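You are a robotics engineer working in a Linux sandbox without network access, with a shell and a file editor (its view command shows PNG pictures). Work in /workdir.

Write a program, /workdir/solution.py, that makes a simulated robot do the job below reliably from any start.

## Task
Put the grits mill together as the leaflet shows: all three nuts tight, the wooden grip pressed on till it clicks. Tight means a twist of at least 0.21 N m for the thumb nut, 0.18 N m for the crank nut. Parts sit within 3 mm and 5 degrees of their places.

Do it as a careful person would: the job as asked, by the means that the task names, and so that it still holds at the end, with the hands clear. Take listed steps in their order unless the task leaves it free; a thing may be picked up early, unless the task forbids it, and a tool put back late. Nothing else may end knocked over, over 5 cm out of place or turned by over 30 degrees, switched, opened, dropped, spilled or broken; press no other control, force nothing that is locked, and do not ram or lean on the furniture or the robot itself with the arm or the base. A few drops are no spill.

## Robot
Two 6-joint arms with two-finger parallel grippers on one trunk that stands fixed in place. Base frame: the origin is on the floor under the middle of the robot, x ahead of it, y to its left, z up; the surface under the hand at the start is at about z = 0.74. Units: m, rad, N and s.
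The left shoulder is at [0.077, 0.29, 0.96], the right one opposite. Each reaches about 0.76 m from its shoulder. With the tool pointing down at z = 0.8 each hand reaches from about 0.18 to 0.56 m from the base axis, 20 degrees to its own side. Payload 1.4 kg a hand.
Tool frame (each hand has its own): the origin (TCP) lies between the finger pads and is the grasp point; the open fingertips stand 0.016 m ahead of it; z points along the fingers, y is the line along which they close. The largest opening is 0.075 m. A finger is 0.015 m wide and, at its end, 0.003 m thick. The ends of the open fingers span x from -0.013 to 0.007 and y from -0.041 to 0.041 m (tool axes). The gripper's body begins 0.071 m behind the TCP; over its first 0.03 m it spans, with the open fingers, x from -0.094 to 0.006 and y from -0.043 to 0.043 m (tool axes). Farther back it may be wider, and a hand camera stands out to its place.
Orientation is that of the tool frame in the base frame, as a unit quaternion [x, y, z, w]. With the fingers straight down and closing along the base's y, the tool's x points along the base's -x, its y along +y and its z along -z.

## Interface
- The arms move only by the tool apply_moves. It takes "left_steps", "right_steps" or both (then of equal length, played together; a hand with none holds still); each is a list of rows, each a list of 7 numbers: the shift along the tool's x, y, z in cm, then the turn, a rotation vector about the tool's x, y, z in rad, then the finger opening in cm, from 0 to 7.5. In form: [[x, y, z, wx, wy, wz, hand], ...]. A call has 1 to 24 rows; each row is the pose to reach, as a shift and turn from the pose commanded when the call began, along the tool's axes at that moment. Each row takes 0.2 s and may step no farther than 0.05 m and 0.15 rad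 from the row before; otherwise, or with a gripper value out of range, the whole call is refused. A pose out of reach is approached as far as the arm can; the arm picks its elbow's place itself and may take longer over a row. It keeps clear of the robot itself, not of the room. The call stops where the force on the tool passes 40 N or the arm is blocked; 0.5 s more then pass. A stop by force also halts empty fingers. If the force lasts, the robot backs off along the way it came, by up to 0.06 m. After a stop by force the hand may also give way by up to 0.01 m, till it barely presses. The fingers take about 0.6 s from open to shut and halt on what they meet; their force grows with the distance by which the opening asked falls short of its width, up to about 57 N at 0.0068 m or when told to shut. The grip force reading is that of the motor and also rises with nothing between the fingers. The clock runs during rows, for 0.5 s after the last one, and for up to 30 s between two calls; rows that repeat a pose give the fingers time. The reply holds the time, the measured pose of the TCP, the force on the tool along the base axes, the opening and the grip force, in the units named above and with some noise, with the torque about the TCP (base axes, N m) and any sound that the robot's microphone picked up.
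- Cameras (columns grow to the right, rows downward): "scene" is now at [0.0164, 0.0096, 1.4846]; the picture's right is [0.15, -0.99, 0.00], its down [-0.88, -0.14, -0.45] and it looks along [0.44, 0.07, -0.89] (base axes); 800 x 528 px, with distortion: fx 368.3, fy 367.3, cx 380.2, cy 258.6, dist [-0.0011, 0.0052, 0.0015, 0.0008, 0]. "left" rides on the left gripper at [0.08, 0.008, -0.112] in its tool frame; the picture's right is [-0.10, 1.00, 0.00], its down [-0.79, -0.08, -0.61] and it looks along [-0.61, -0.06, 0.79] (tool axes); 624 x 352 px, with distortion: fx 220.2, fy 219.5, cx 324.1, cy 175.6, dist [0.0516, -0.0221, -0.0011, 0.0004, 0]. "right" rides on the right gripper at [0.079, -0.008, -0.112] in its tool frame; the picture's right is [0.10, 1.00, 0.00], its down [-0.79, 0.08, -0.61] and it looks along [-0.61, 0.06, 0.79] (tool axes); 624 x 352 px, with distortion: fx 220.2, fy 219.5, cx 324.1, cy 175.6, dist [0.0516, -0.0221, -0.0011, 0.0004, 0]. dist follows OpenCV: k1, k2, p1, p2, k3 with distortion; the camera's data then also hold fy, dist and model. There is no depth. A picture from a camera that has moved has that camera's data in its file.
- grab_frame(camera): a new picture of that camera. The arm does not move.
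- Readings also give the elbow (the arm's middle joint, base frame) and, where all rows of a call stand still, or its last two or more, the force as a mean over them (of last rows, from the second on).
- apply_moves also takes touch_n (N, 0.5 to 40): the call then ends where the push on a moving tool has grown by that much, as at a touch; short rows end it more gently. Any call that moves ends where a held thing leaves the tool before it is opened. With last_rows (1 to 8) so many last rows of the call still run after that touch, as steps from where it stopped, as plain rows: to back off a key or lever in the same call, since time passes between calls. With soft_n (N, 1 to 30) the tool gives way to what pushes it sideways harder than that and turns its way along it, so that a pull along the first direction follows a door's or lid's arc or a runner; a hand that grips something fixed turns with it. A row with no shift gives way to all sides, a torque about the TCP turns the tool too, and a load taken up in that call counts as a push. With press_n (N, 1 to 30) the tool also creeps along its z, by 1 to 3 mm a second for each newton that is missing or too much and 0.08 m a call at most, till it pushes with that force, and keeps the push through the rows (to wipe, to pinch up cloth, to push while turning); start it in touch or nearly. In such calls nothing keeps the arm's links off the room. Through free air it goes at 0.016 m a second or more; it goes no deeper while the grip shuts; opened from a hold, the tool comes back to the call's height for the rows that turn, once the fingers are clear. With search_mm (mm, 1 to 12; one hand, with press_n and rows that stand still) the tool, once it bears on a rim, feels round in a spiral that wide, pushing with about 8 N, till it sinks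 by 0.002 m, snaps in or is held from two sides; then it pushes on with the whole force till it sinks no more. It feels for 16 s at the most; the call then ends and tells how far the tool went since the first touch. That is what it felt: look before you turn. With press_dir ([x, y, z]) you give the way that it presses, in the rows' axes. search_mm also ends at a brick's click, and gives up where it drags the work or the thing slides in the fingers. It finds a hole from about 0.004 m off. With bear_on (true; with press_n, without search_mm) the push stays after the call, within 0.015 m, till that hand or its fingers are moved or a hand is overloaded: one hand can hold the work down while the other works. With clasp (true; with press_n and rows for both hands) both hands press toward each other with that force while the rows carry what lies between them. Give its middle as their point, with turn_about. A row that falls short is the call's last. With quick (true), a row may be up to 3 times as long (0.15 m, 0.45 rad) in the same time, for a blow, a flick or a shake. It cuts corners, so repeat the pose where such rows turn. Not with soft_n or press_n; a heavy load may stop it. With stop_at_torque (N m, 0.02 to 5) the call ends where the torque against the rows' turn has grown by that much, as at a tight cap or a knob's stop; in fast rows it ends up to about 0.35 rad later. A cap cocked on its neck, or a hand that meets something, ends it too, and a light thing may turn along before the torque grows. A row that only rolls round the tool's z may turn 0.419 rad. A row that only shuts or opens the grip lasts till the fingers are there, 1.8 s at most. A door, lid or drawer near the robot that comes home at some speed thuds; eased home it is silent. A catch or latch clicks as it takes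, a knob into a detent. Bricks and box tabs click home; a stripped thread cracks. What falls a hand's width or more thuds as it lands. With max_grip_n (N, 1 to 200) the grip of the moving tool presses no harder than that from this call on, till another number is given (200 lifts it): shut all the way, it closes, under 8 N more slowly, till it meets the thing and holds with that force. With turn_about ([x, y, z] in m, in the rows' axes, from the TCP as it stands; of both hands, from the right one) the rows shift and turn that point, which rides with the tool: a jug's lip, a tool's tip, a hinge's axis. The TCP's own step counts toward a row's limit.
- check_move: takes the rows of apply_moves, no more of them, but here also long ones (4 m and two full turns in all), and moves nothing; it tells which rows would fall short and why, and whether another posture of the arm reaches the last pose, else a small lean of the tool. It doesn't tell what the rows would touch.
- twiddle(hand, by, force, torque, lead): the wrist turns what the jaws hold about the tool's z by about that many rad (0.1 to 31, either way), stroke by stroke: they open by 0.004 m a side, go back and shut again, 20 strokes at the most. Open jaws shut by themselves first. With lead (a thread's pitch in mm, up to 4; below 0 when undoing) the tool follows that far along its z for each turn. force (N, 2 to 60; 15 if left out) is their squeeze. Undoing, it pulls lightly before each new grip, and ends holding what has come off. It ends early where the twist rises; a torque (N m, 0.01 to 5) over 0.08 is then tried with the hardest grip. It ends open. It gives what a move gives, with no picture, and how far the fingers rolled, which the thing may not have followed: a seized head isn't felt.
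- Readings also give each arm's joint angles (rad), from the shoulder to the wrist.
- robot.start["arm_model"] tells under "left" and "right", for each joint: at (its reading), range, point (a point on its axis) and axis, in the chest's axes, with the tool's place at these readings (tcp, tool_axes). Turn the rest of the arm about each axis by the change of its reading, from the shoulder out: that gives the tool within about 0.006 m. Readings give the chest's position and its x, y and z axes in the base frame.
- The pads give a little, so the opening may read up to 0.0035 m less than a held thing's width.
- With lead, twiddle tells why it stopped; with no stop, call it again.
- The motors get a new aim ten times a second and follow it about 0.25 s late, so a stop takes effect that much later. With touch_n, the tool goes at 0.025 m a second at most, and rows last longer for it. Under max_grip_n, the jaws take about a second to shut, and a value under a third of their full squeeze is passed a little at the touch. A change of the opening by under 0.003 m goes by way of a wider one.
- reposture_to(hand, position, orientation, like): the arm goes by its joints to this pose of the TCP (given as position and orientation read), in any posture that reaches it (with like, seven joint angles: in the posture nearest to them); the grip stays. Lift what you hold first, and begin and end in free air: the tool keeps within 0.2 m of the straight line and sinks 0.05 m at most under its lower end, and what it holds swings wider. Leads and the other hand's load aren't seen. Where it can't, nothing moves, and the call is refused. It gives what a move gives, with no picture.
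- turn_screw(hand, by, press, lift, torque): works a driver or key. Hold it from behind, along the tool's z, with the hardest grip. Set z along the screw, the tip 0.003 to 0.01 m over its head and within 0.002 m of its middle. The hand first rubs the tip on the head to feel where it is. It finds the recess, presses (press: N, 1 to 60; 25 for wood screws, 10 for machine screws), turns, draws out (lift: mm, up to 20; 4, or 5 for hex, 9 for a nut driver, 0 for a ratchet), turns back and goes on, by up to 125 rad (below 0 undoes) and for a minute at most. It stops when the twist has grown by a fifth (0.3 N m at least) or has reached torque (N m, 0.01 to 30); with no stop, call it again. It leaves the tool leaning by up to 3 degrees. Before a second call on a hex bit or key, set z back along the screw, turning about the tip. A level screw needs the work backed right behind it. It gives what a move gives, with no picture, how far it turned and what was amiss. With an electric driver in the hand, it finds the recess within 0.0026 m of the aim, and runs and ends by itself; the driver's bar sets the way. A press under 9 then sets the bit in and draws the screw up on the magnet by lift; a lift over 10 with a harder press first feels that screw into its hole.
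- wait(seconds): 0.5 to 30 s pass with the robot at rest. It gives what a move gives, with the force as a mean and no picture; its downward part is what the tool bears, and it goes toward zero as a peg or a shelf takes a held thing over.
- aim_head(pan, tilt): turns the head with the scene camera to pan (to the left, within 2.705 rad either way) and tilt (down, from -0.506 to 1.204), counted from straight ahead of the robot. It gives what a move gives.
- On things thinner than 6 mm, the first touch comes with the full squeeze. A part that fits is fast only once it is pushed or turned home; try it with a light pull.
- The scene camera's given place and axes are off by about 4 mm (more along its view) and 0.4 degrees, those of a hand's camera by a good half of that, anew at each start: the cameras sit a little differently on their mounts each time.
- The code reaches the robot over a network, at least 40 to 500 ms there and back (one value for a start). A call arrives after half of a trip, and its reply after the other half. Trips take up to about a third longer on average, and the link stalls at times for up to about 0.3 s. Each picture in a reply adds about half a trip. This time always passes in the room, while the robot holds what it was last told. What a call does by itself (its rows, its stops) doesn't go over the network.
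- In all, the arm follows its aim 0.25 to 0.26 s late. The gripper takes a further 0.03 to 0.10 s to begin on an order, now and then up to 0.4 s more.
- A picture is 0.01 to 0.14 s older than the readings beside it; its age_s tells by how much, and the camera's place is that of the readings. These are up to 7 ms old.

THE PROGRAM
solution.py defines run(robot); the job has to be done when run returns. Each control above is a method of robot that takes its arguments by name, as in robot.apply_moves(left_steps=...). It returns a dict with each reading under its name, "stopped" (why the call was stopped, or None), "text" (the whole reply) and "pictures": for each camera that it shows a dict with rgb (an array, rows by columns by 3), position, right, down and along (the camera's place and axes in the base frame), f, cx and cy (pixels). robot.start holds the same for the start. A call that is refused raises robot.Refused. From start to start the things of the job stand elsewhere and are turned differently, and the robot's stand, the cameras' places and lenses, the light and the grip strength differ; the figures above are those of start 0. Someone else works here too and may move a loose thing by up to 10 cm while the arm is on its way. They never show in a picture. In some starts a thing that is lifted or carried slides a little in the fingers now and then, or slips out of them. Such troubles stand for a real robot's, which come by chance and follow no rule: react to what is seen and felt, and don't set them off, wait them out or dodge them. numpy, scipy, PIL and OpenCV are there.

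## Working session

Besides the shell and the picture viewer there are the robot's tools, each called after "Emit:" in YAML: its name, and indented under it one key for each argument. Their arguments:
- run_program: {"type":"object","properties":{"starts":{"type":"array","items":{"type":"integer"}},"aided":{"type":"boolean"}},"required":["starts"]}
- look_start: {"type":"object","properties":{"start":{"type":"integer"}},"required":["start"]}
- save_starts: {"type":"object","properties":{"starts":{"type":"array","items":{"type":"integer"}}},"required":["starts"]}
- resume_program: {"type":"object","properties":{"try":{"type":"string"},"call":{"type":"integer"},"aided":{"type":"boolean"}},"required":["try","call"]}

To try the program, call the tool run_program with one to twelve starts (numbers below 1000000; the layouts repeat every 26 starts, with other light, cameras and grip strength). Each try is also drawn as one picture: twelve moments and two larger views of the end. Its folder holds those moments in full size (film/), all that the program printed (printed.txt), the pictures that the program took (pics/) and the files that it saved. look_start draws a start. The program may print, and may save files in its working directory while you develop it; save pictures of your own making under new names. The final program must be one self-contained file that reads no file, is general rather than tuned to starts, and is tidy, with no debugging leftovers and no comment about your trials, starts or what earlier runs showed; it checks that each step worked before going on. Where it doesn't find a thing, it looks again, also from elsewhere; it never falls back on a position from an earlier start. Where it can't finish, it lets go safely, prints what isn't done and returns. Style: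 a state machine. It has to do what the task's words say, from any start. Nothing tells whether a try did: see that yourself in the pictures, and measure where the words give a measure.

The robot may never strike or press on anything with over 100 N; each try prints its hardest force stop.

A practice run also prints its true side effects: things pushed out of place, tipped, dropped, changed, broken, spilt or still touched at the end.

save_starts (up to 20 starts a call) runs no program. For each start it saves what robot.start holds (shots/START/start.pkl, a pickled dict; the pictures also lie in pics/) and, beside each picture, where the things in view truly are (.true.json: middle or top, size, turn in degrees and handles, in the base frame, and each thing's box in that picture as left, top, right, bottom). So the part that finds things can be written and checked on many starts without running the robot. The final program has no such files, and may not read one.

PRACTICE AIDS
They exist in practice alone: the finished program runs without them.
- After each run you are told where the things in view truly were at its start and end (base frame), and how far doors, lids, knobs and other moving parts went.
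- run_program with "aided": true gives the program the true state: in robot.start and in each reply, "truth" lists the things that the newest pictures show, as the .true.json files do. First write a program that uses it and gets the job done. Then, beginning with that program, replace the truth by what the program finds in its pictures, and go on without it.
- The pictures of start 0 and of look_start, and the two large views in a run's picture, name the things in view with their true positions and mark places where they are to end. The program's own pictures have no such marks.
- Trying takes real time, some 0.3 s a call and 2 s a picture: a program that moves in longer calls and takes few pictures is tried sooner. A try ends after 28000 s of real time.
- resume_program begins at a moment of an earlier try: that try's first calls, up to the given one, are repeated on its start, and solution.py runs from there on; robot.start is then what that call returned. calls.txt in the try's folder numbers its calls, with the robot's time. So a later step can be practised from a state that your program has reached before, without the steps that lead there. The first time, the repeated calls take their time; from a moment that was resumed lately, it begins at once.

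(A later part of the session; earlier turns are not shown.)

```bash
cd /workdir/dev; cat src/10_base.py src/20_shapes.py src/30_view.py
```

```text
"""Put the grits mill together with two arms.

The cameras find every part by its colour and fit a model of its edges to the picture. One
filter holds the poses of the parts together with the errors of the arms and cameras. A planner
picks the hand and the grasp, and sets a part down in between where one grasp cannot do it.
The state machine at the end of the file works through the leaflet and checks each step.

Units are m, rad and N, except in the drawings of the parts, which are in mm.
"""
import copy
import enum
from collections import Counter, namedtuple
from dataclasses import dataclass
from functools import cache, cached_property
from itertools import product

import cv2
import numpy as np
from numpy.linalg import inv, norm
from scipy.spatial import cKDTree
from scipy.spatial.transform import Rotation

PI = np.pi
TABLE = 0.74
STAND_FRONT, STAND_TOP = 0.172, 0.872       # the robot's stand and the room that it wants
SIDES = {"left": 1.0, "right": -1.0}


class Setback(Exception):
    """A step did not work out."""


# ---------------------------------------------------------------------------- rigid motions

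def shift(x=0.0, y=0.0, z=0.0):
    return np.array([[1, 0, 0, x], [0, 1, 0, y], [0, 0, 1, z], [0, 0, 0, 1.0]])


def turn_x(angle):
    c, s = np.cos(angle), np.sin(angle)
    return np.array([[1, 0, 0, 0], [0, c, -s, 0], [0, s, c, 0], [0, 0, 0, 1]])


def turn_y(angle):
    c, s = np.cos(angle), np.sin(angle)
    return np.array([[c, 0, s, 0], [0, 1, 0, 0], [-s, 0, c, 0], [0, 0, 0, 1]])


def turn_z(angle):
    c, s = np.cos(angle), np.sin(angle)
    return np.array([[c, -s, 0, 0], [s, c, 0, 0], [0, 0, 1, 0], [0, 0, 0, 1]])


def spin(centre, angle):
    """A turn about the vertical through centre."""
    return shift(*centre[:2]) @ turn_z(angle) @ shift(-centre[0], -centre[1])


def from_twist(twist):
    pose = shift(*twist[:3])
    pose[:3, :3] = cv2.Rodrigues(np.array(twist[3:], float))[0]
    return pose


def to_twist(pose):
    return np.r_[pose[:3, 3], Rotation.from_matrix(pose[:3, :3]).as_rotvec()]


def adjoint(pose):
    rotation = pose[:3, :3]
    return np.block([[rotation, np.cross(pose[:3, 3], rotation.T).T],
                     [np.zeros((3, 3)), rotation]])


def apply(pose, points):
    return np.asarray(points) @ pose[:3, :3].T + pose[:3, 3]


def unit(vectors):
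    return vectors / np.maximum(norm(vectors, axis=-1, keepdims=True), 1e-18)


def yaw_of(pose):
    return np.arctan2(pose[1, 0], pose[0, 0])


def tilt_of(pose):
    return np.arccos(np.clip(pose[2, 2], -1, 1))


def levelled(pose):
    return shift(*pose[:3, 3]) @ turn_z(yaw_of(pose))


def wrap(angle, period=2 * PI):
    return (angle + period / 2) % period - period / 2


def around(count, period=2 * PI):
    return np.arange(count) * period / count


# ---------------------------------------------------------------------------- the arms' geometry

UPPER_ARM, FOREARM, ELBOW_BEND, WRIST = 0.264, 0.25224, 0.24017, 0.074
WRIST_TO_TOOL = np.array([0.044, 0.0, 0.1664])
JOINT_LOW = np.array([-2.583, -1.535, 0.035, -1.535, 0.035, -2.059])
JOINT_HIGH = np.array([3.019, 2.059, 3.054, 1.535, 3.106, 2.059])


def shoulder(side):
    return np.array([0.06, 0.3 * SIDES[side], 0.96])


def bearing(side, point):
    """The direction from the arm's first axis to a point."""
    x, y = point[:2] - shoulder(side)[:2]
    return np.arctan2(y, x)


def forward(side, joints):
    """The tool's pose, and the twist about the base origin that each joint gives it."""
    sign = -SIDES[side]
    links = [(shoulder(side), 2, sign, 0), ((0.02, 0, 0), 1, 1, 0), ((0, 0, UPPER_ARM), 1, 1, 0),
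             ((-0.06, 0, 0.245), 1, 1, 0), ((0, 0, WRIST), 0, sign, PI / 2),
             ((0, 0, 0), 2, sign, 0)]
    pose, points, axes = np.eye(4), [], []
    for angle, (offset, axis, way, zero) in zip(joints, links):
        pose = pose @ shift(*offset) @ (turn_x, turn_y, turn_z)[axis](way * (angle - zero))
        points.append(pose[:3, 3])
        axes.append(way * pose[:3, axis])
    return pose @ shift(*WRIST_TO_TOOL), np.c_[np.cross(points, axes), axes].T


def inverse(side, poses):
    """The joint angles for tool poses; the arm is stretched where it is too short."""
    sign, axes = -SIDES[side], poses[..., :3, :3]
    x, y, z = np.moveaxis(poses[..., :3, 3] - axes @ WRIST_TO_TOOL - shoulder(side), -1, 0)
    azimuth = np.arctan2(y, x)
    c, s = np.cos(azimuth)[..., None], np.sin(azimuth)[..., None]
    ahead = c * axes[..., 0, :] + s * axes[..., 1, :]
    aside = c * axes[..., 1, :] - s * axes[..., 0, :]
    pitch = np.arctan2(ahead[..., 2], axes[..., 2, 2]) % (2 * PI)
    lean = -np.arcsin(np.clip(aside[..., 2], -1, 1))
    roll = np.arctan2(aside[..., 0], aside[..., 1])
    out, up = np.hypot(x, y) - 0.02 - WRIST * np.sin(pitch), z - WRIST * np.cos(pitch)
    cosine = (out ** 2 + up ** 2 - UPPER_ARM ** 2 - FOREARM ** 2) / (2 * UPPER_ARM * FOREARM)
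    bend = np.arccos(np.clip(cosine, -1, 1))
    lift = np.arctan2(out, up) - np.angle(UPPER_ARM + FOREARM * np.exp(1j * bend))
    elbow = bend + ELBOW_BEND
    return np.stack([sign * azimuth, lift, elbow, pitch - lift - elbow,
                     PI / 2 + sign * lean, sign * roll], -1)


def slack(joints):
    """How far postures are from the joints' ends and from a stretched arm."""
    return np.minimum(np.minimum(joints - JOINT_LOW, JOINT_HIGH - joints).min(-1),
                      (joints[..., 2] - ELBOW_BEND - 0.1) / 2)


def point_rates(side, joints, point):
    """The velocity that each joint gives a point which rides with the tool."""
    twists = forward(side, joints)[1]
    return twists[:3] + np.cross(twists[3:].T, point).T


def pointing_down(point, yaw, pitch):
    """A tool pose with the fingers down, leaning by pitch toward the direction yaw."""
    return shift(*point) @ turn_z(yaw) @ turn_y(PI - pitch)


# ---------------------------------------------------------------------------- drawings of the parts

class Shape:
    """A solid made of lofts: stacks of rings that run up the outside and down the inside.

    The lofts of the body have the shape's colour, those of the trim any other. With smooth,
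    only the outline shows in a picture; otherwise the creases do too.
    """

    def __init__(self, colour, body, trim=(), smooth=False):
        self.colour = colour
        quads, edges = [], []
        for rings in [*body, *trim]:
            here = np.array(rings) / 1000
            above, beside = np.roll(here, -1, 0), np.roll(here, -1, 1)
            across = np.roll(above, -1, 1)
            normal = unit(np.cross(across - here, above - beside))
            quads.append(np.stack([here, beside, across, above, normal], 2).reshape(-1, 5, 3))
            for edge in ([here, beside, normal, np.roll(normal, 1, 0)],
                         [above, here, normal, np.roll(normal, 1, 1)]):
                edges.append(np.stack(edge, 2).reshape(-1, 4, 3))
        self.quads, self.normals = np.vstack(quads)[:, :4], np.vstack(quads)[:, 4]
        self.is_trim = np.arange(len(self.quads)) >= sum(map(len, quads[:len(body)]))
        start, end, left, right = np.vstack(edges).transpose(1, 0, 2)
        length, along = norm(end - start, axis=1), unit(end - start)
        bend = np.arctan2((np.cross(left, right) * along).sum(1), (left * right).sum(1))
        shows = (length > 1e-4) & ((bend > 0.01) | (bend < -0.5))
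        counts = np.where(shows, np.ceil(length / 0.002), 0).astype(int)
        edge = np.repeat(np.arange(len(start)), counts)
        share = (np.arange(len(edge)) - (np.cumsum(counts) - counts)[edge] + 0.5) / counts[edge]
        self.points = start[edge] + (end - start)[edge] * share[:, None]
        self.steps = (end - start)[edge] / counts[edge, None]
        self.left, self.right, self.convex = left[edge], right[edge], bend[edge] > 0
        self.sharp = np.abs(bend[edge]) > (1.3 if smooth else 0.5)
        self.centre = (self.points.min(0) + self.points.max(0)) / 2
        self.radius = norm((self.points - self.centre)[:, :2], axis=1).max()
        self.height = self.points[:, 2].max()

    @cache
    def cloud(self, spacing):
        """Points all over the surface."""
        patches = []
        for a, b, c, d in self.quads:
            u, v = (np.linspace(0, 1, int(size / spacing) + 2)[:, None]
                    for size in (max(norm(b - a), norm(c - d)), norm(d - a)))
            low, high = a + (b - a) * u, d + (c - d) * u
            patches.append((low + (high - low) * v[:, None]).reshape(-1, 3))
        points = np.vstack(patches)
        return points[np.unique(points // spacing, axis=0, return_index=True)[1]]


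def circle(radius, z, count=24, x=0):
    angle = around(count)
    return np.c_[x + radius * np.cos(angle), radius * np.sin(angle), np.full(count, z)]


def hexagon(flats, z, count=24):
    return circle(flats / 2 / np.cos(around(count) % (PI / 3) - PI / 6), z, count)


def lathe(profile, count=24, x=0):
    return [circle(max(radius, 0.01), z, count, x) for radius, z in profile]


def oblong(x0, x1, half, corner, z):
    centres = [(x1 - corner, half - corner), (x0 + corner, half - corner),
               (x0 + corner, corner - half), (x1 - corner, corner - half)]
    return np.array([(x + corner * np.cos(angle), y + corner * np.sin(angle), z)
                     for k, (x, y) in enumerate(centres)
                     for angle in (k + np.linspace(0, 1, 5)) * PI / 2])


def plate(x0, x1, half, corner, z0, z1, hole_x=0.0, hole=0.01):
    return [oblong(x0, x1, half, corner, z) for z in (z0, z1)] + [
        oblong(hole_x - hole, hole_x + hole, hole, 0.99 * hole, z) for z in (z1, z0)]


def finger(sign):
    """One finger, with its pad in the plane y = 0."""
    levels = [-70.5, -12.7, 0, 14.1]
    columns = [-84, -30.2, -18.3, -5.5], [5.3] * 4, [4.3, 0.9, 0, 0], [31.6, 7.6, 5.2, 2.7]
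    sections = [(-20, -19.9, 10, 10.1, levels[0])]
    sections += [(*(np.interp(z, levels, column) for column in columns), z)
                 for z in (-70.5, -40, -12.7, -6, 0, 7, 14.1)]
    sections += [(-2, -1.9, 1, 1.1, levels[-1])]
    return Shape("black", [[np.array([[back, inner, z], [front, inner, z], [front, outer, z],
                                      [back, outer, z]])[::sign] * [1, sign, 1]
                            for back, front, inner, outer, z in sections]])


SHAPES = {
    "board": Shape("white", [plate(-125, 125, 150, 12, 0, 10)]),
    "socket": Shape("white", [lathe([(7, 0), (13.6, 0), (13.6, 30), (7, 30)])]),
    "base": Shape(
        "red",
        [plate(-100, 100, 72, 22, 5, 13), lathe([(0, 13), (39.7, 13), (39.7, 33), (0, 33)], 48)]
        + [lathe([(0, 13), (8.5, 13), (8.5, 82.3), (0, 82.3)], x=x) for x in (-78, 78)],
        [[hexagon(25, 33), hexagon(25, 44.6), circle(6, 44.6), circle(6, 33)],
         lathe([(0, 0), (5, 0), (5, 5), (0, 5)], 6)]
        + [lathe([(0, 82.3), (3.8, 82.3), (3.8, 96), (2.8, 97), (0, 97)], 16, x)
           for x in (-78, 78)]),
    "pan": Shape("grey", [lathe([(41, 0), (63.6, 0), (66.1, 22), (63.7, 22), (61.2, 2.5),
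                                 (43.4, 2.5), (43.4, 18), (41, 18)], 48)]),
    "bed stone": Shape("grey", [lathe([(19, 0), (45, 0), (45, 19.7), (19, 19.7)], 48)],
                       [lathe([(7.2, 10), (19, 10), (19, 19.7), (12, 19.7), (12, 34), (7.2, 34)])]),
    "spindle": Shape("steel", [lathe([(0, 0), (4.5, 0), (6, 2), (6, 48), (7.7, 48), (7.7, 68.6),
                                      (6, 69.6), (6, 126), (5.4, 126), (5.4, 136), (3.9, 136),
                                      (3.9, 142), (2.9, 143), (0, 143)], 16)]),
    "runner stone": Shape("sand", [lathe([(21, 0), (45, 0), (45, 21.3), (21, 21.3)], 48)],
                          [lathe([(7.6, 14), (14, 14), (14, 38), (7.6, 38)])]),
    "case": Shape(
        "cream",
        [lathe([(48, 0), (51, 0), (51, 45.3), (26.4, 45.7), (26.4, 58), (22.6, 58), (22.6, 42.7),
                (48, 42.3)], 48),
         plate(49, 91, 12, 0.2, 42.8, 48, 78, 4.4), plate(-91, -49, 12, 0.2, 42.8, 48, -78, 4.4)]),
    "thumb nut": Shape("brass", [lathe([(4.1, 0), (7.3, 0), (7.3, 5.3), (13.8, 5.3), (13.8, 15),
                                        (4.1, 15)])]),
    "hopper": Shape("copper", [lathe([(19.2, 0), (21.4, 0), (21.4, 12.2), (26.8, 12.2),
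                                      (26.8, 15.2), (21.4, 15.2), (21.4, 16), (43, 41.7), (43, 54),
                                      (40.4, 54), (40.4, 42.7), (19.2, 17)], 36)]),
    "crank": Shape("black", [lathe([(5.4, 0), (12, 0), (12, 9.7), (5.4, 9.7)]),
                             plate(10, 84, 6, 0.01, 0.7, 9.1, 40),
                             lathe([(0, 0), (9, 0), (9, 9.7), (3.8, 9.7), (3.8, 27), (2.8, 28),
                                    (0, 28)], x=84)]),
    "crank nut": Shape("black", [lathe([(0, 10), (5.2, 10), (5.2, 0), (12.5, 0), (12.5, 12.8),
                                        (10.2, 16), (0, 16)])], smooth=True),
    "grip": Shape("walnut", [lathe([(0, 20), (4.2, 20), (4.2, 0), (10.6, 0), (10.6, 18.6),
                                    (13, 29.4), (13, 32), (9.3, 41), (0, 41)])], smooth=True),
    "finger+": finger(1),
    "finger-": finger(-1),
    "stand": Shape("black", [np.add(plate(0, 161, 23, 0.01, 797, 859, 80), (0, y, 0))
                             for y in range(-437, 460, 46)]),
    "palm": Shape("black", [plate(-94, 7, 62, 1, -135, -66)]),
}

# The range of log(R/G), log(B/G) and log(G) of each colour, beside the boards' white.
COLOURS = {
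    "white": [(-0.03, 0.03), (-0.04, 0.03), (-0.5, 0.3)],
    "wood": [(0.08, 0.28), (-0.38, -0.19), (-1.2, 0.3)],
    "red": [(0.42, 1.1), (-0.17, 0.05), (-1.9, -0.5)],
    "copper": [(0.37, 0.8), (-0.52, -0.22), (-1.9, -0.3)],
    "brass": [(0.08, 0.42), (-1.2, -0.47), (-1.6, 0.1)],
    "walnut": [(0.2, 0.42), (-0.28, -0.1), (-1.8, -0.85)],
    "sand": [(0.1, 0.17), (-0.19, -0.1), (-1.0, -0.1)],
    "cream": [(0.0, 0.07), (-0.17, -0.075), (-0.8, 0.1)],
    "grey": [(-0.02, 0.06), (-0.08, 0.04), (-1.2, -0.42)],
    "steel": [(-0.02, 0.08), (-0.1, 0.04), (-0.9, -0.3)],
    "black": [(-0.05, 0.1), (-0.1, 0.1), (-2.5, -0.85)],
}


def kind_of(name):
    return name.rstrip(" 12")


def shape_of(name):
    return SHAPES[kind_of(name)]


# A place for the fingers: they come down the frame's z and close along its y, or turned from
# that in so many even steps.
Hold = namedtuple("Hold", "frame width turns", defaults=[1])
# A tight spot on a part's way down: the height of the part's underside there, whether a hexagon
# has to match, and how far up the part the opening lies.
Gate = namedtuple("Gate", "height keyed mouth", defaults=[False, 0.0])


def from_all_sides(top, side, bottom, width):
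    """Holds across a small round part, at these heights for a hand from its top, side or bottom."""
    return tuple(Hold(shift(z=z) @ turn_y(angle), width, turns)
                 for z, angle, turns in ((top, 0, 1), (side, PI / 2, 2), (bottom, PI, 1)))


@dataclass(frozen=True)
class Part:
    """What the job needs to know about a part; heights are above the base's feet."""
< truncated lines 348-454 >
...eros(5)), float)
        left, _, right = np.linalg.svd(np.c_[picture["right"], picture["down"], picture["along"]])
        self.given = shift(*picture["position"])
        self.given[:3, :3] = left @ right
        self.image = cv2.GaussianBlur(np.asarray(picture["rgb"], np.float32), (0, 0), 0.5)
        self.size = np.array(self.image.shape[1::-1])
        self.cover = np.full(self.image.shape[:2], 9, np.float32)   # depth of what is in the way
        self.white = np.zeros(3, np.float32)
        self.colour_maps = {}
        self.scores = {}        # how well it bears out each thing that was fitted to it

    def project(self, points):
        flat = np.clip(points[..., :2] / np.maximum(points[..., 2:], 1e-3), -9, 9)
        k1, k2, p1, p2, _ = self.lens
        r2 = np.minimum((flat ** 2).sum(-1, keepdims=True), 3.0)
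        bent = flat * (1 + k1 * r2 + k2 * r2 ** 2 + 2 * flat @ [[p2], [p1]]) + r2 * [p2, p1]
        return bent * self.focal + self.middle

    def ray(self, pixel):
        ray = np.r_[(pixel - self.middle) / self.focal, 1]
        for _ in range(4):
            ray[:2] += (pixel - self.project(ray)) / self.focal
        return ray

    def sample(self, image, pixels):
        spot = np.clip(np.round(pixels).astype(int), 0, self.size - 1)
        return image[spot[..., 1], spot[..., 0]]

    def shows(self, points):
        pixels = self.project(points)
        inside = ((pixels > 3) & (pixels < self.size - 4)).all(-1) & (points[..., 2] > 0.02)
        return inside & (points[..., 2] < self.sample(self.cover, pixels))

    def fullness(self, shape, pose):
        """1 for a shape that is mostly in sight, falling to 0 for a hidden one."""
        return min(1.0, np.sqrt(self.shows(apply(pose, shape.points[::5])).mean() / 0.8))

    def hide_behind(self, items):
        quads = np.vstack([apply(pose, shape.quads[facing(shape, pose)]) for shape, pose in items])
        quads = quads[quads[..., 2].min(1) > 0.01]
        depth = quads[..., 2].min(1)
        order = np.argsort(-depth)
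        layer = paint(np.full_like(self.cover, 9), self.project(quads[order]), depth[order] + 0.002)
        self.cover = np.minimum(self.cover, cv2.erode(layer, np.ones((5, 5))))

    def hide_balls(self, centres, radii):
        for centre, radius in zip(centres, radii):
            if centre[2] > radius:
                ring = circle(radius, 0, 12) @ np.roll(np.linalg.svd([centre])[2], -1, 0)
                paint(self.cover, [self.project(centre + ring)], [0])

    @cached_property
    def tones(self):
        red, green, blue = cv2.split(np.log(cv2.GaussianBlur(self.image, (0, 0), 0.6) + 8))
        return cv2.merge([red - green, blue - green, green])

    def likeness(self, colour):
        """How well each pixel has a colour, from 0 to 1."""
        if colour not in self.colour_maps:
            low, high = np.array(COLOURS[colour], np.float32).T + self.white
            off = (self.tones - np.clip(self.tones, low, high)) / np.float32([0.03, 0.035, 0.15])
            self.colour_maps[colour] = np.exp(-(off ** 2).sum(2))
        return self.colour_maps[colour]

    @cached_property
    def edge_maps(self):
        """How plainly an edge runs near each pixel, for eight directions of its normal."""
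        soft = cv2.GaussianBlur(self.image, (0, 0), 0.7)
        down, right = np.gradient(soft, axis=(0, 1)) / (soft.mean(2, keepdims=True) + 25)
        power = (down ** 2 + right ** 2).sum(2) + 1e-9
        maps = []
        for angle in around(8, PI):
            share = ((right * np.cos(angle) + down * np.sin(angle)) ** 2).sum(2) / power
            maps.append(cv2.GaussianBlur(share ** 3 * power / (power + 0.04 ** 2), (0, 0), 1.0))
        return np.array(maps, np.float32)

    def outlines(self, items, gap=2.5):
        """The edges that show of each (shape, pose), as points about gap pixels apart."""
        fronts = [facing(shape, pose) for shape, pose in items]
        quads = np.vstack([apply(pose, shape.quads[front])
                           for (shape, pose), front in zip(items, fronts)])
        planes = np.vstack([shape.normals[front] @ pose[:3, :3].T
                            for (shape, pose), front in zip(items, fronts)])
        ahead = quads[..., 2].min(1) > 0.005
        quads, planes = quads[ahead], planes[ahead]
        found = []
        for shape, pose in items:
            sight = shape.points - inv(pose)[:3, 3]
            left, right = (sight * shape.left).sum(1) < 0, (sight * shape.right).sum(1) < 0
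            contour = (left != right) & shape.convex
            index = np.flatnonzero(contour | (left & right & shape.sharp))
            points = apply(pose, shape.points[index])
            pixels = self.project(points)
            along = self.project(points + shape.steps[index] @ pose[:3, :3].T) - pixels
            keep = np.diff(np.cumsum(norm(along, axis=1)) // gap, prepend=0) > 0
            keep &= self.shows(points)
            outward = unit(shape.left[index] + shape.right[index]) @ pose[:3, :3].T
            lifted = points + 0.0002 * outward - 0.0012 * unit(points)
            keep[keep] = ~self.behind(lifted[keep], quads, planes)
            found.append(Outline(points[keep], pixels[keep], unit(along[keep, ::-1]) * [1, -1],
                                 np.where(contour[index[keep]], 1.0, 0.4)))
        return found

    @staticmethod
    def behind(points, quads, planes):
        spots, corners = points[:, :2] / points[:, 2:], quads[..., :2] / quads[..., 2:]
        (x0, y0), (x1, y1), (x, y) = corners.min(1).T, corners.max(1).T, spots.T[..., None]
        point, quad = np.nonzero((x >= x0) & (x <= x1) & (y >= y0) & (y <= y1))
        a = corners[quad] - spots[point, None]
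        b = np.roll(a, -1, 1)
        within = (a[..., 0] * b[..., 1] <= a[..., 1] * b[..., 0]).all(1)
        beyond = (planes[quad] * (points[point] - quads[quad, 0])).sum(1) < -1e-5
        return np.bincount(point[within & beyond], minlength=len(points)) > 0

    def edges_near(self, outline, reach):
        """The offsets and strengths of the five plainest edges across each point of an outline."""
        offsets = np.arange(-reach - 1, reach + 1.01, 0.5)
        line = outline.pixels[:, None] + outline.normals[:, None] * offsets[:, None]
        along = outline.normals[:, None, ::-1] * [-1, 1]
        profile = np.mean([cv2.remap(self.image, (line + step * along).astype(np.float32), None,
                                     cv2.INTER_CUBIC, borderMode=cv2.BORDER_REPLICATE)
                           for step in (-1.2, 0, 1.2)], axis=0)
        slope = norm(profile[:, 2:] - profile[:, :-2], axis=2)
        before, here, after = slope[:, :-2], slope[:, 1:-1], slope[:, 2:]
        at = offsets[2:-2] + 0.25 * (before - after) / np.minimum(before - 2 * here + after, -1e-6)
        peak = (here >= before) & (here > after)
        power = (peak * here / (profile[:, 2:-2].mean(2) + 25)) ** 2
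        best = np.argsort(-power, 1)[:, :5]
        return (np.take_along_axis(at * peak, best, 1),
                np.take_along_axis(power / (power + 0.06 ** 2), best, 1))

    def support(self, outline):
        """How much of an outline the picture bears out, and how much there is of it."""
        if len(outline.points) == 0:
            return 0.0, 0.0
        offsets, strength = self.edges_near(outline, 2)
        return (strength * np.exp(-offsets ** 2)).max(1) @ outline.weights, outline.weights.sum()

    def colour_match(self, shape, pose, reach):
        """The shape's colour inside its outline less that outside, for each shift up to reach."""
        front = facing(shape, pose)
        pixels = np.clip(self.project(apply(pose, shape.quads[front])), -50, self.size + 50)
        low = pixels.min((0, 1)).astype(int) - 6
        size = pixels.max((0, 1)).astype(int) + 7 - low
        drawn = paint(np.zeros(size[::-1], np.uint8), pixels - low, 1 + shape.is_trim[front])
        inside = (drawn == 1) & (cv2.erode(drawn, np.ones((2, 2))) > 0)
        outside = (drawn == 0) & (cv2.dilate(drawn, np.ones((9, 9))) > 0)
        crop = np.c_[np.eye(2), reach - low]
        seen = (self.cover > apply(pose, shape.centre)[2]).astype(np.float32)
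        seen, like = (cv2.warpAffine(image, crop, tuple(map(int, size + 2 * reach)))
                      for image in (seen, self.likeness(shape.colour)))
        means = []
        for mask in (inside.astype(np.float32), outside.astype(np.float32)):
            total, count = (cv2.matchTemplate(image, mask, cv2.TM_CCORR)
                            for image in (like * seen, seen))
            means.append(total / np.maximum(count, 0.4 * mask.sum() + 1))
        return means[0] - 0.8 * means[1]

    def best_shift(self, shape, pose, reach):
        """The shift in pixels that best lays a shape on the picture, and how well it does."""
        extent = norm(np.ptp(self.project(apply(pose, shape.points[::10])), axis=0))
        outline = self.outlines([(shape, pose)], max(2.5, extent / 20))[0]
        edges = np.zeros((2 * reach + 1,) * 2, np.float32)
        angles = np.arctan2(outline.normals[:, 1], outline.normals[:, 0])
        for pixel, angle, weight in zip(outline.pixels, angles, outline.weights):
            edge_map = self.edge_maps[round(angle * 8 / PI) % 8]
            edges += weight * cv2.getRectSubPix(edge_map, edges.shape, tuple(pixel))
        score = edges / (outline.weights.sum() + 3) + self.colour_match(shape, pose, reach)
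        _, best, _, where = cv2.minMaxLoc(score)
        return np.array(where) - reach, best


# ---------------------------------------------------------------------------- the filter

COARSE, FINE = (12, 9, 6, 4, 2.5, 1.5, 1, 0.7), (4, 2.5, 1.5, 1, 0.7)


class Estimate:
    """A tree of uncertain frames with one joint covariance.

    Each node has six unknowns: a twist of its frame, or for an arm the errors of its joints.
    """

    def __init__(self, joints=()):
        self.parent, self.frame, self.slot = {}, {}, {}
        self.joints, self.joint_errors = joints, {side: np.zeros(6) for side in joints}
        self.covariance = np.zeros((0, 0))

    def fork(self):
        """A copy that goes on following the same joint readings."""
        return copy.deepcopy(self, {id(self.joints): self.joints})

    def put(self, name, parent, frame, spread=0.0):
        """Set a node anew; spread holds the deviations of its twist."""
        if name not in self.slot:
            self.slot[name] = slice(len(self.covariance), len(self.covariance) + 6)
            self.covariance = np.pad(self.covariance, (0, 6))
        self.parent[name], self.frame[name] = parent, frame
        self.covariance[self.slot[name]] = self.covariance[:, self.slot[name]] = 0
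        self.loosen(name, spread)

    def loosen(self, name, spread, axes=np.eye(4)):
        """Add doubt along and about axes, which are given in the node's frame."""
        scaled = adjoint(axes) * spread
        self.covariance[self.slot[name], self.slot[name]] += scaled @ scaled.T

    def locate(self, name):
        """A node's pose, and the twist that each unknown gives it."""
        if name is None:
            return np.eye(4), np.zeros((6, len(self.covariance)))
        pose, rates = self.locate(self.parent[name])
        if name in self.joints:
            tool, twists = forward(name, self.joints[name] + self.joint_errors[name])
            rates[:, self.slot[name]] = adjoint(pose) @ twists
            return pose @ tool, rates
        pose = pose @ self.frame[name]
        rates[:, self.slot[name]] = adjoint(pose)
        return pose, rates

    def pose(self, name):
        return self.locate(name)[0]

    def outlines(self, view, names):
        to_camera = inv(self.pose(view.camera))
        return view.outlines([(shape_of(name), to_camera @ self.pose(name)) for name in names])

    def fit(self, view, names, widths):
        """Draw the named things onto the picture's edges, looking less widely each round."""
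        count = len(self.covariance)
        moved, after = np.zeros(count), self.covariance
        for width in widths:
            outlines = self.outlines(view, names)
            outline = Outline(*map(np.concatenate, zip(*outlines)))
            if len(outline.points) == 0:
                break
            slopes = np.vstack([self.slopes(view, *pair) for pair in zip(names, outlines)])
            offsets, strength = view.edges_near(outline, int(2.5 * width + 2))
            strength = strength ** 2 * outline.weights[:, None]
            step = np.zeros(count)
            for sigma in width * np.array([1, 0.8, 0.65]):
                share = strength * np.exp(-((offsets - (slopes @ step)[:, None]) / sigma) ** 2 / 2)
                share /= (share.sum(1, keepdims=True) + 0.15) * 2.5 * (sigma ** 2 + 0.1)
                information = (slopes.T * share.sum(1)) @ slopes
                gain = inv(np.eye(count) + self.covariance @ information)
                step = gain @ (self.covariance @ (slopes.T @ (share * offsets).sum(1)) - moved)
                after = gain @ self.covariance
            self.move(step)
            moved += step
        self.covariance = (after + after.T) / 2

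    def shift_onto(self, view, name, reach):
        """Make a first rough step toward the place in the picture that suits a thing best."""
        outline = self.outlines(view, [name])[0]
        if len(outline.points) > 8:
            pose = inv(self.pose(view.camera)) @ self.pose(name)
            offsets = outline.normals @ view.best_shift(shape_of(name), pose, reach)[0]
            slopes = self.slopes(view, name, outline)
            pull = self.covariance @ slopes.T * 2 / len(offsets)
            self.move(np.linalg.solve(np.eye(len(pull)) + pull @ slopes, pull @ offsets))

    def raise_point(self, name, point, rise):
        """Take into account that a point of a thing lies higher than believed."""
        slope = np.array([0, 0, 1, point[1], -point[0], 0]) @ self.locate(name)[1]
        pull = self.covariance @ slope
        gain = pull / (slope @ pull + 0.0004 ** 2)
        self.move(gain * rise)
        self.covariance = self.covariance - np.outer(gain, pull)

    def slopes(self, view, name, outline):
        """How far each unknown moves each point of an outline along its normal, in pixels."""
        camera, camera_rates = self.locate(view.camera)
        moved = view.project(outline.points[:, None] + 1e-6 * np.eye(3)) - outline.pixels[:, None]
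        pull = (moved * outline.normals[:, None]).sum(2) @ camera[:3, :3].T / 1e-6
        wrench = np.c_[pull, np.cross(apply(camera, outline.points), pull)]
        return wrench @ (self.locate(name)[1] - camera_rates)

    def move(self, step):
        for name, slot in self.slot.items():
            if name in self.joints:
                self.joint_errors[name] = self.joint_errors[name] + step[slot]
            else:
                self.frame[name] = self.frame[name] @ from_twist(step[slot])
```

```bash
cd /workdir/dev; sed -n 175,259p src/20_shapes.py; sed -n 1,26p src/30_view.py; cat src/40_world.py
```

```text
class Part:
    """What the job needs to know about a part; heights are above the base's feet."""
    host: str = ""              # the part that it goes onto
    seat: float = 0.0           # height of its underside in the finished mill
    clear: float = 0.0          # height from which it must come straight down
    gates: tuple = ()
    holds: tuple = ()
    weight: float = 0.0
    tight: float = 0.0          # the twist that makes a nut tight
    gap: float = 0.02           # how much wider than it the fingers open
    rests: tuple = (0.0,)       # the tilts at which it lies still on level ground
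    leans: float = 0.25         # how far the edge of a board may tilt it from those
    period: float = 0.0         # the turn after which it looks the same; 0 for a round part


PARTS = {
    "board": Part(leans=0, period=PI),
    "socket": Part(),
    "base": Part(holds=(Hold(shift(z=0.043), 0.026, 6),), leans=0, period=PI),
    "pan": Part("base", 0.014, 0.11, (Gate(0.034),),
                (Hold(shift(0, 0.0641, 0.015) @ turn_x(-0.113), 0.0024, 2),), 1.25, gap=0.016),
    "bed stone": Part("base", 0.034, 0.11, (Gate(0.045, True),),
                      (Hold(shift(z=0.031), 0.024),), 3.6),
    "spindle": Part("base", 0.02, 0.085, (Gate(0.068), Gate(0.045)),
                    (Hold(shift(z=0.092), 0.012),), 1.5, rests=(PI / 2,), leans=0),
    "runner stone": Part("base", 0.054, 0.177, (Gate(0.149, False, 0.014), Gate(0.075, True, 0.014)),
                         (Hold(shift(z=0.0335), 0.028),), 3.4),
    "case": Part("base", 0.04, 0.177, (Gate(0.076), Gate(0.055, False, 0.043)),
                 (Hold(shift(z=0.056), 0.0525, 24),), 2.3, period=PI),
    "thumb nut": Part("base", 0.088, 0.12, (Gate(0.097),),
                      from_all_sides(0.011, 0.01, 0.005, 0.0275),
                      0.3, tight=0.21, gap=0.014, rests=(0, PI / 2, PI), leans=0.9),
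    "hopper": Part("case", 0.086, 0.177, (Gate(0.098),),
                   (Hold(shift(0, 0.0417, 0.052), 0.0026, 2),), 0.7, gap=0.016, rests=(0, 1.05)),
    "crank": Part("spindle", 0.146, 0.18, (Gate(0.163), Gate(0.156, True)),
                  tuple(Hold(shift(x, 0, 0.0095), 0.012, 2) for x in (0.025, 0.05)), 0.8,
                  rests=(0, PI / 2, -PI / 2), leans=0.45, period=2 * PI),
    "crank nut": Part("spindle", 0.156, 0.185, (Gate(0.163),),
                      from_all_sides(0.0105, 0.008, 0.005, 0.025),
                      0.2, tight=0.18, gap=0.014, rests=(0, PI / 2, PI), leans=0.9),
    "grip": Part("crank", 0.156, 0.19, (Gate(0.174),), from_all_sides(0.031, 0.03, 0.028, 0.025),
                 0.1, rests=(0, 1.5, PI), leans=0),
}
THREAD = 0.00125 / (2 * PI)
DROOP = 0.14                # how the crank hangs till its nut is tight
BEARING = shift(z=0.018)    # the point of the spindle about which it can lean
CRANK_PIN = Hold(shift(0.084, 0, 0.02), 0.0076)
LEAFLET = ["pan", "bed stone", "spindle", "runner stone", "case", "thumb nut 1", "thumb nut 2",
           "hopper", "crank", "crank nut", "grip"]
BOARDS = ["board 1", "board 2"]
OFF_AXIS = {"thumb nut 1": 0.078, "thumb nut 2": -0.078, "grip": 0.084}
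SLABS = {"board": (0.125, 0.15, 0.01), "base": (0.1, 0.072, 0.013)}
SOCKET = np.array([0.08, 0.07, 0.01])


def part_of(name):
    return PARTS[kind_of(name)]


def seat_on_host(name):
    part = part_of(name)
    return shift(OFF_AXIS.get(name, 0), 0, part.seat - PARTS[part.host].seat)


def filled(radius, *spans):
    """Balls (x, y, z, radius) that fill a box."""
    return list(product(*(np.linspace(low + radius, high - radius,
                                      max(1, round((high - low) / radius / 1.3)))
                          for low, high in spans), [radius]))


@cache
def hand_balls(opening):
    """The room that a hand takes up: its body, camera, bracket, wrist and fingers."""
    balls = (filled(21, (-96, 9), (-60, 60), (-110, -67))
             + filled(20, (55, 113), (-28, 28), (-155, -94))
             + filled(40, (-88, 60), (-40, 40), (-190, -105))
             + filled(50, (-94, 6), (-50, 50), (-280, -140)))
    for z in (13.5, 10, 6, 1, -5, -12, -21, -32, -45, -60):
        radius = np.interp(z, (-60, -13, 13.5), (14, 4, 1.5))
        back = np.interp(z, (-60, 13.5), (-96, -7))
        balls += [(x, way * (500 * opening + radius), z, radius)
                  for x, _ in filled(radius, (back, 6)) for way in (1, -1)]
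    return np.array(balls) / 1000

# ---------------------------------------------------------------------------- pictures

Outline = namedtuple("Outline", "points pixels normals weights")


def paint(canvas, polygons, values):
    for polygon, value in zip(np.round(np.multiply(polygons, 8)).astype(np.int32), values):
        cv2.fillConvexPoly(canvas, polygon, float(value), shift=3)
    return canvas


def facing(shape, pose):
    """Which quads of a shape face a camera, in whose frame it has this pose."""
    return ((shape.quads[:, 0] - inv(pose)[:3, 3]) * shape.normals).sum(1) < 0


class View:
    """One picture. Its methods take points and poses in the camera's frame."""

    def __init__(self, camera, picture):
        self.camera = camera
        self.focal = np.array([picture["f"], picture.get("fy", picture["f"])])
        self.middle = np.array([picture["cx"], picture["cy"]])
        self.lens = np.array(picture.get("dist", np.zeros(5)), float)
        left, _, right = np.linalg.svd(np.c_[picture["right"], picture["down"], picture["along"]])
        self.given = shift(*picture["position"])
# ---------------------------------------------------------------------------- what is where

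class Link:
    """The robot and its newest readings."""

    def __init__(self, robot):
        self.robot, self.joints, self.clicked = robot, {}, False
        self.adrift = set(SIDES)        # the arms whose commanded pose is not known
        self.note(robot.start)

    def note(self, reading):
        self.reading = reading
        sounds = reading.get("text", "").partition("heard:")[2]
        self.clicked |= "click" in sounds or "snap" in sounds
        self.clicked &= "pop" not in sounds
        for side in SIDES:
            self.joints[side] = np.delete(reading[f"{side}_joint angles"], 2)
        return reading

    def call(self, control, **arguments):
        try:
            return self.note(getattr(self.robot, control)(**arguments))
        except self.robot.Refused as refusal:
            raise Setback(f"{control} was refused: {refusal}") from refusal

    def picture(self, camera):
        return self.robot.grab_frame(camera=camera)["pictures"][camera]


class Obstacles:
    """A cloud of points, the table, the robot's stand and any wall beside the table."""
    FAR = 0.08

    def __init__(self, cloud, table):
        self.tree, self.table = cKDTree(cloud, balanced_tree=False), table

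    def distance(self, points):
        x, y, z = np.moveaxis(points, -1, 0)
        walls = np.minimum(self.table.left - y, y - self.table.right)
        stand = np.hypot(np.maximum(x - STAND_FRONT, 0), np.maximum(z - STAND_TOP, 0))
        things = self.tree.query(points, eps=0.05, distance_upper_bound=self.FAR)[0]
        return np.min([things, stand, walls, z - TABLE], axis=0)


CELL, FARTHEST = 0.004, 0.8
GRID = np.dstack(np.meshgrid(np.arange(0.13, 0.95, CELL), np.arange(-0.8, 0.85, CELL),
                             indexing="ij"))


def at_height(spots, z):
    return np.concatenate([spots, np.full((*spots.shape[:-1], 1), z)], -1)


class Table:
    """The table's edges. At the back it ends where the leaflet or a wall stands on it."""

    def __init__(self, cells):
        xs, ys = GRID[:, 0, 0], GRID[0, :, 1]
        self.front = xs[cells.mean(1) > 0.1].min()
        self.right, self.left = ys[cells.mean(0) > 0.1][[0, -1]]
        self.back = np.c_[(cells * xs[:, None]).max(0), ys][(ys > self.right + 0.03)
                                                            & (ys < self.left - 0.03)]
        self.cloud = np.vstack([at_height(self.back + (0.45 * height, 0), TABLE + height)
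                                for height in np.arange(0, 0.3, 0.01)])

    def inset(self, spots):
        """How far spots lie from the nearest edge."""
        x, y = spots[..., 0], spots[..., 1]
        back = np.interp(y, self.back[:, 1], self.back[:, 0])
        return np.min([x - self.front, back - x, y - self.right, self.left - y], axis=0)

    def bears(self, spots):
        """Whether things may lie at spots; the robot's stand may hide the front of the table."""
        return (np.maximum(self.inset(spots), self.inset(spots + (0.06, 0))) > 0) & (
            spots[..., 0] < FARTHEST)


def put_thing(estimate, name, parent, pose, spread, axes=None):
    """Set a thing at a pose, with doubt along axes that are level through its middle if not given."""
    if axes is None:
        axes = shift(*apply(pose, shape_of(name).centre))
    estimate.put(name, parent, inv(estimate.pose(parent)) @ pose)
    estimate.loosen(name, spread, inv(pose) @ axes)
    if not part_of(name).period:
        roll = estimate.slot[name].stop - 1
        estimate.covariance[roll] = estimate.covariance[:, roll] = 0


class World:
    """Where the things and the arms truly are, as far as the pictures have shown it."""

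    def __init__(self, link):
        self.link = link
        self.estimate = estimate = Estimate(link.joints)
        self.things, self.mill = [], []
        self.held = {}
        self.mounts = {}
        self.table = Table(np.ones(GRID.shape[:2], bool))
        estimate.put("head", None, np.eye(4))
        estimate.put("scene camera", "head", np.eye(4), (0.004, 0.004, 0.006, 0.007, 0.007, 0.007))
        for side in SIDES:
            given = View(side, link.reading["pictures"][side]).given
            self.mounts[side] = inv(forward(side, link.joints[side])[0]) @ given
            estimate.put(f"{side} foot", None, np.eye(4))
            estimate.loosen(f"{side} foot", [0.005] * 3 + [0.004] * 3, shift(*shoulder(side)))
            estimate.put(side, f"{side} foot", None, (0.006, 0.005, 0.005, 0.03, 0.03, 0.03))
            estimate.put(f"{side} hand", side, np.eye(4))
            estimate.put(f"{side} camera", f"{side} hand", self.mounts[side],
                         (0.0025, 0.0025, 0.003, 0.004, 0.004, 0.004))

    def pose(self, name):
        return self.estimate.pose(name)

    def middle(self, name):
        return apply(self.pose(name), shape_of(name).centre)

    def seat(self, name):
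        return self.pose(part_of(name).host) @ seat_on_host(name)

    def off_seat(self, name):
        """A part's pose, counted from its seat."""
        return inv(self.seat(name)) @ self.pose(name)

    def height(self, name):
        return part_of(name).seat + self.off_seat(name)[2, 3]

    def put(self, name, parent, pose, spread, axes=None):
        put_thing(self.estimate, name, parent, pose, spread, axes)
        if name not in self.things:
            self.things.append(name)

    def forget(self, name):
        self.things = [thing for thing in self.things if thing != name]

    def loose(self):
        return [name for name in self.things
                if name in LEAFLET and name not in [*self.mill, *self.held.values()]]

    def obstacles(self, without=(), hands=()):
        """What is in the way: the things that nobody holds, and hands at the given poses."""
        clouds = [apply(self.pose(name), shape_of(name).cloud(0.003)) for name in self.things
                  if name not in [*without, *self.held.values()]]
        balls, ways = hand_balls(0.04)[:, None], unit(np.array(list(product((-1, 0, 1), repeat=3))))
        clouds += [apply(hand, balls[..., :3] + balls[..., 3:] * ways).reshape(-1, 3)
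                   for hand in hands]
        return Obstacles(np.vstack([self.table.cloud, *clouds]), self.table)

    def ground(self, name, points):
        """The height of what would bear the named thing at each point."""
        height = np.full(points.shape[:-1], TABLE)
        for slab in self.things:
            if kind_of(slab) in SLABS and name in LEAFLET:
                *halves, top = SLABS[kind_of(slab)]
                over = (np.abs(apply(inv(self.pose(slab)), points)[..., :2]) < halves).all(-1)
                height[over] = TABLE + top
        return height

    def resting(self, name, pose, spot=None):
        """A pose let down onto the ground, with the thing's middle over spot."""
        if spot is not None:
            pose = shift(*(spot[:2] - apply(pose, shape_of(name).centre)[:2])) @ pose
        points = apply(pose, shape_of(name).points)
        return shift(z=(self.ground(name, points) - points[:, 2]).max()) @ pose

    def hovering(self, name, pose):
        """How far a tilted thing is from touching what would have to prop it up."""
        points = apply(pose, shape_of(name).points)
        ground = self.ground(name, points)
        gaps = [(points[:, 2] - level)[ground == level].min() for level in np.unique(ground)]
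        askew = min(abs(tilt_of(pose) - abs(rest)) for rest in part_of(name).rests)
        return min(2 * shape_of(name).radius * askew, np.ptp(gaps) or np.inf)

    def settle(self, name):
        """Take into account that a loose thing touches the ground."""
        points = apply(self.pose(name), shape_of(name).points)
        lowest = points[:, 2].argmin()
        drop = self.ground(name, points)[lowest] - points[lowest, 2]
        if abs(drop) < 0.005:
            self.estimate.raise_point(name, points[lowest], drop)

    def downhill(self, name, spot, margin):
        """The way that the ground falls under a thing at a spot; zero where it is level."""
        ring = circle(shape_of(name).radius + margin, 0)
        heights = self.ground(name, ring + np.r_[spot[:2], TABLE])
        return unit((heights.max() - heights) @ ring)
```

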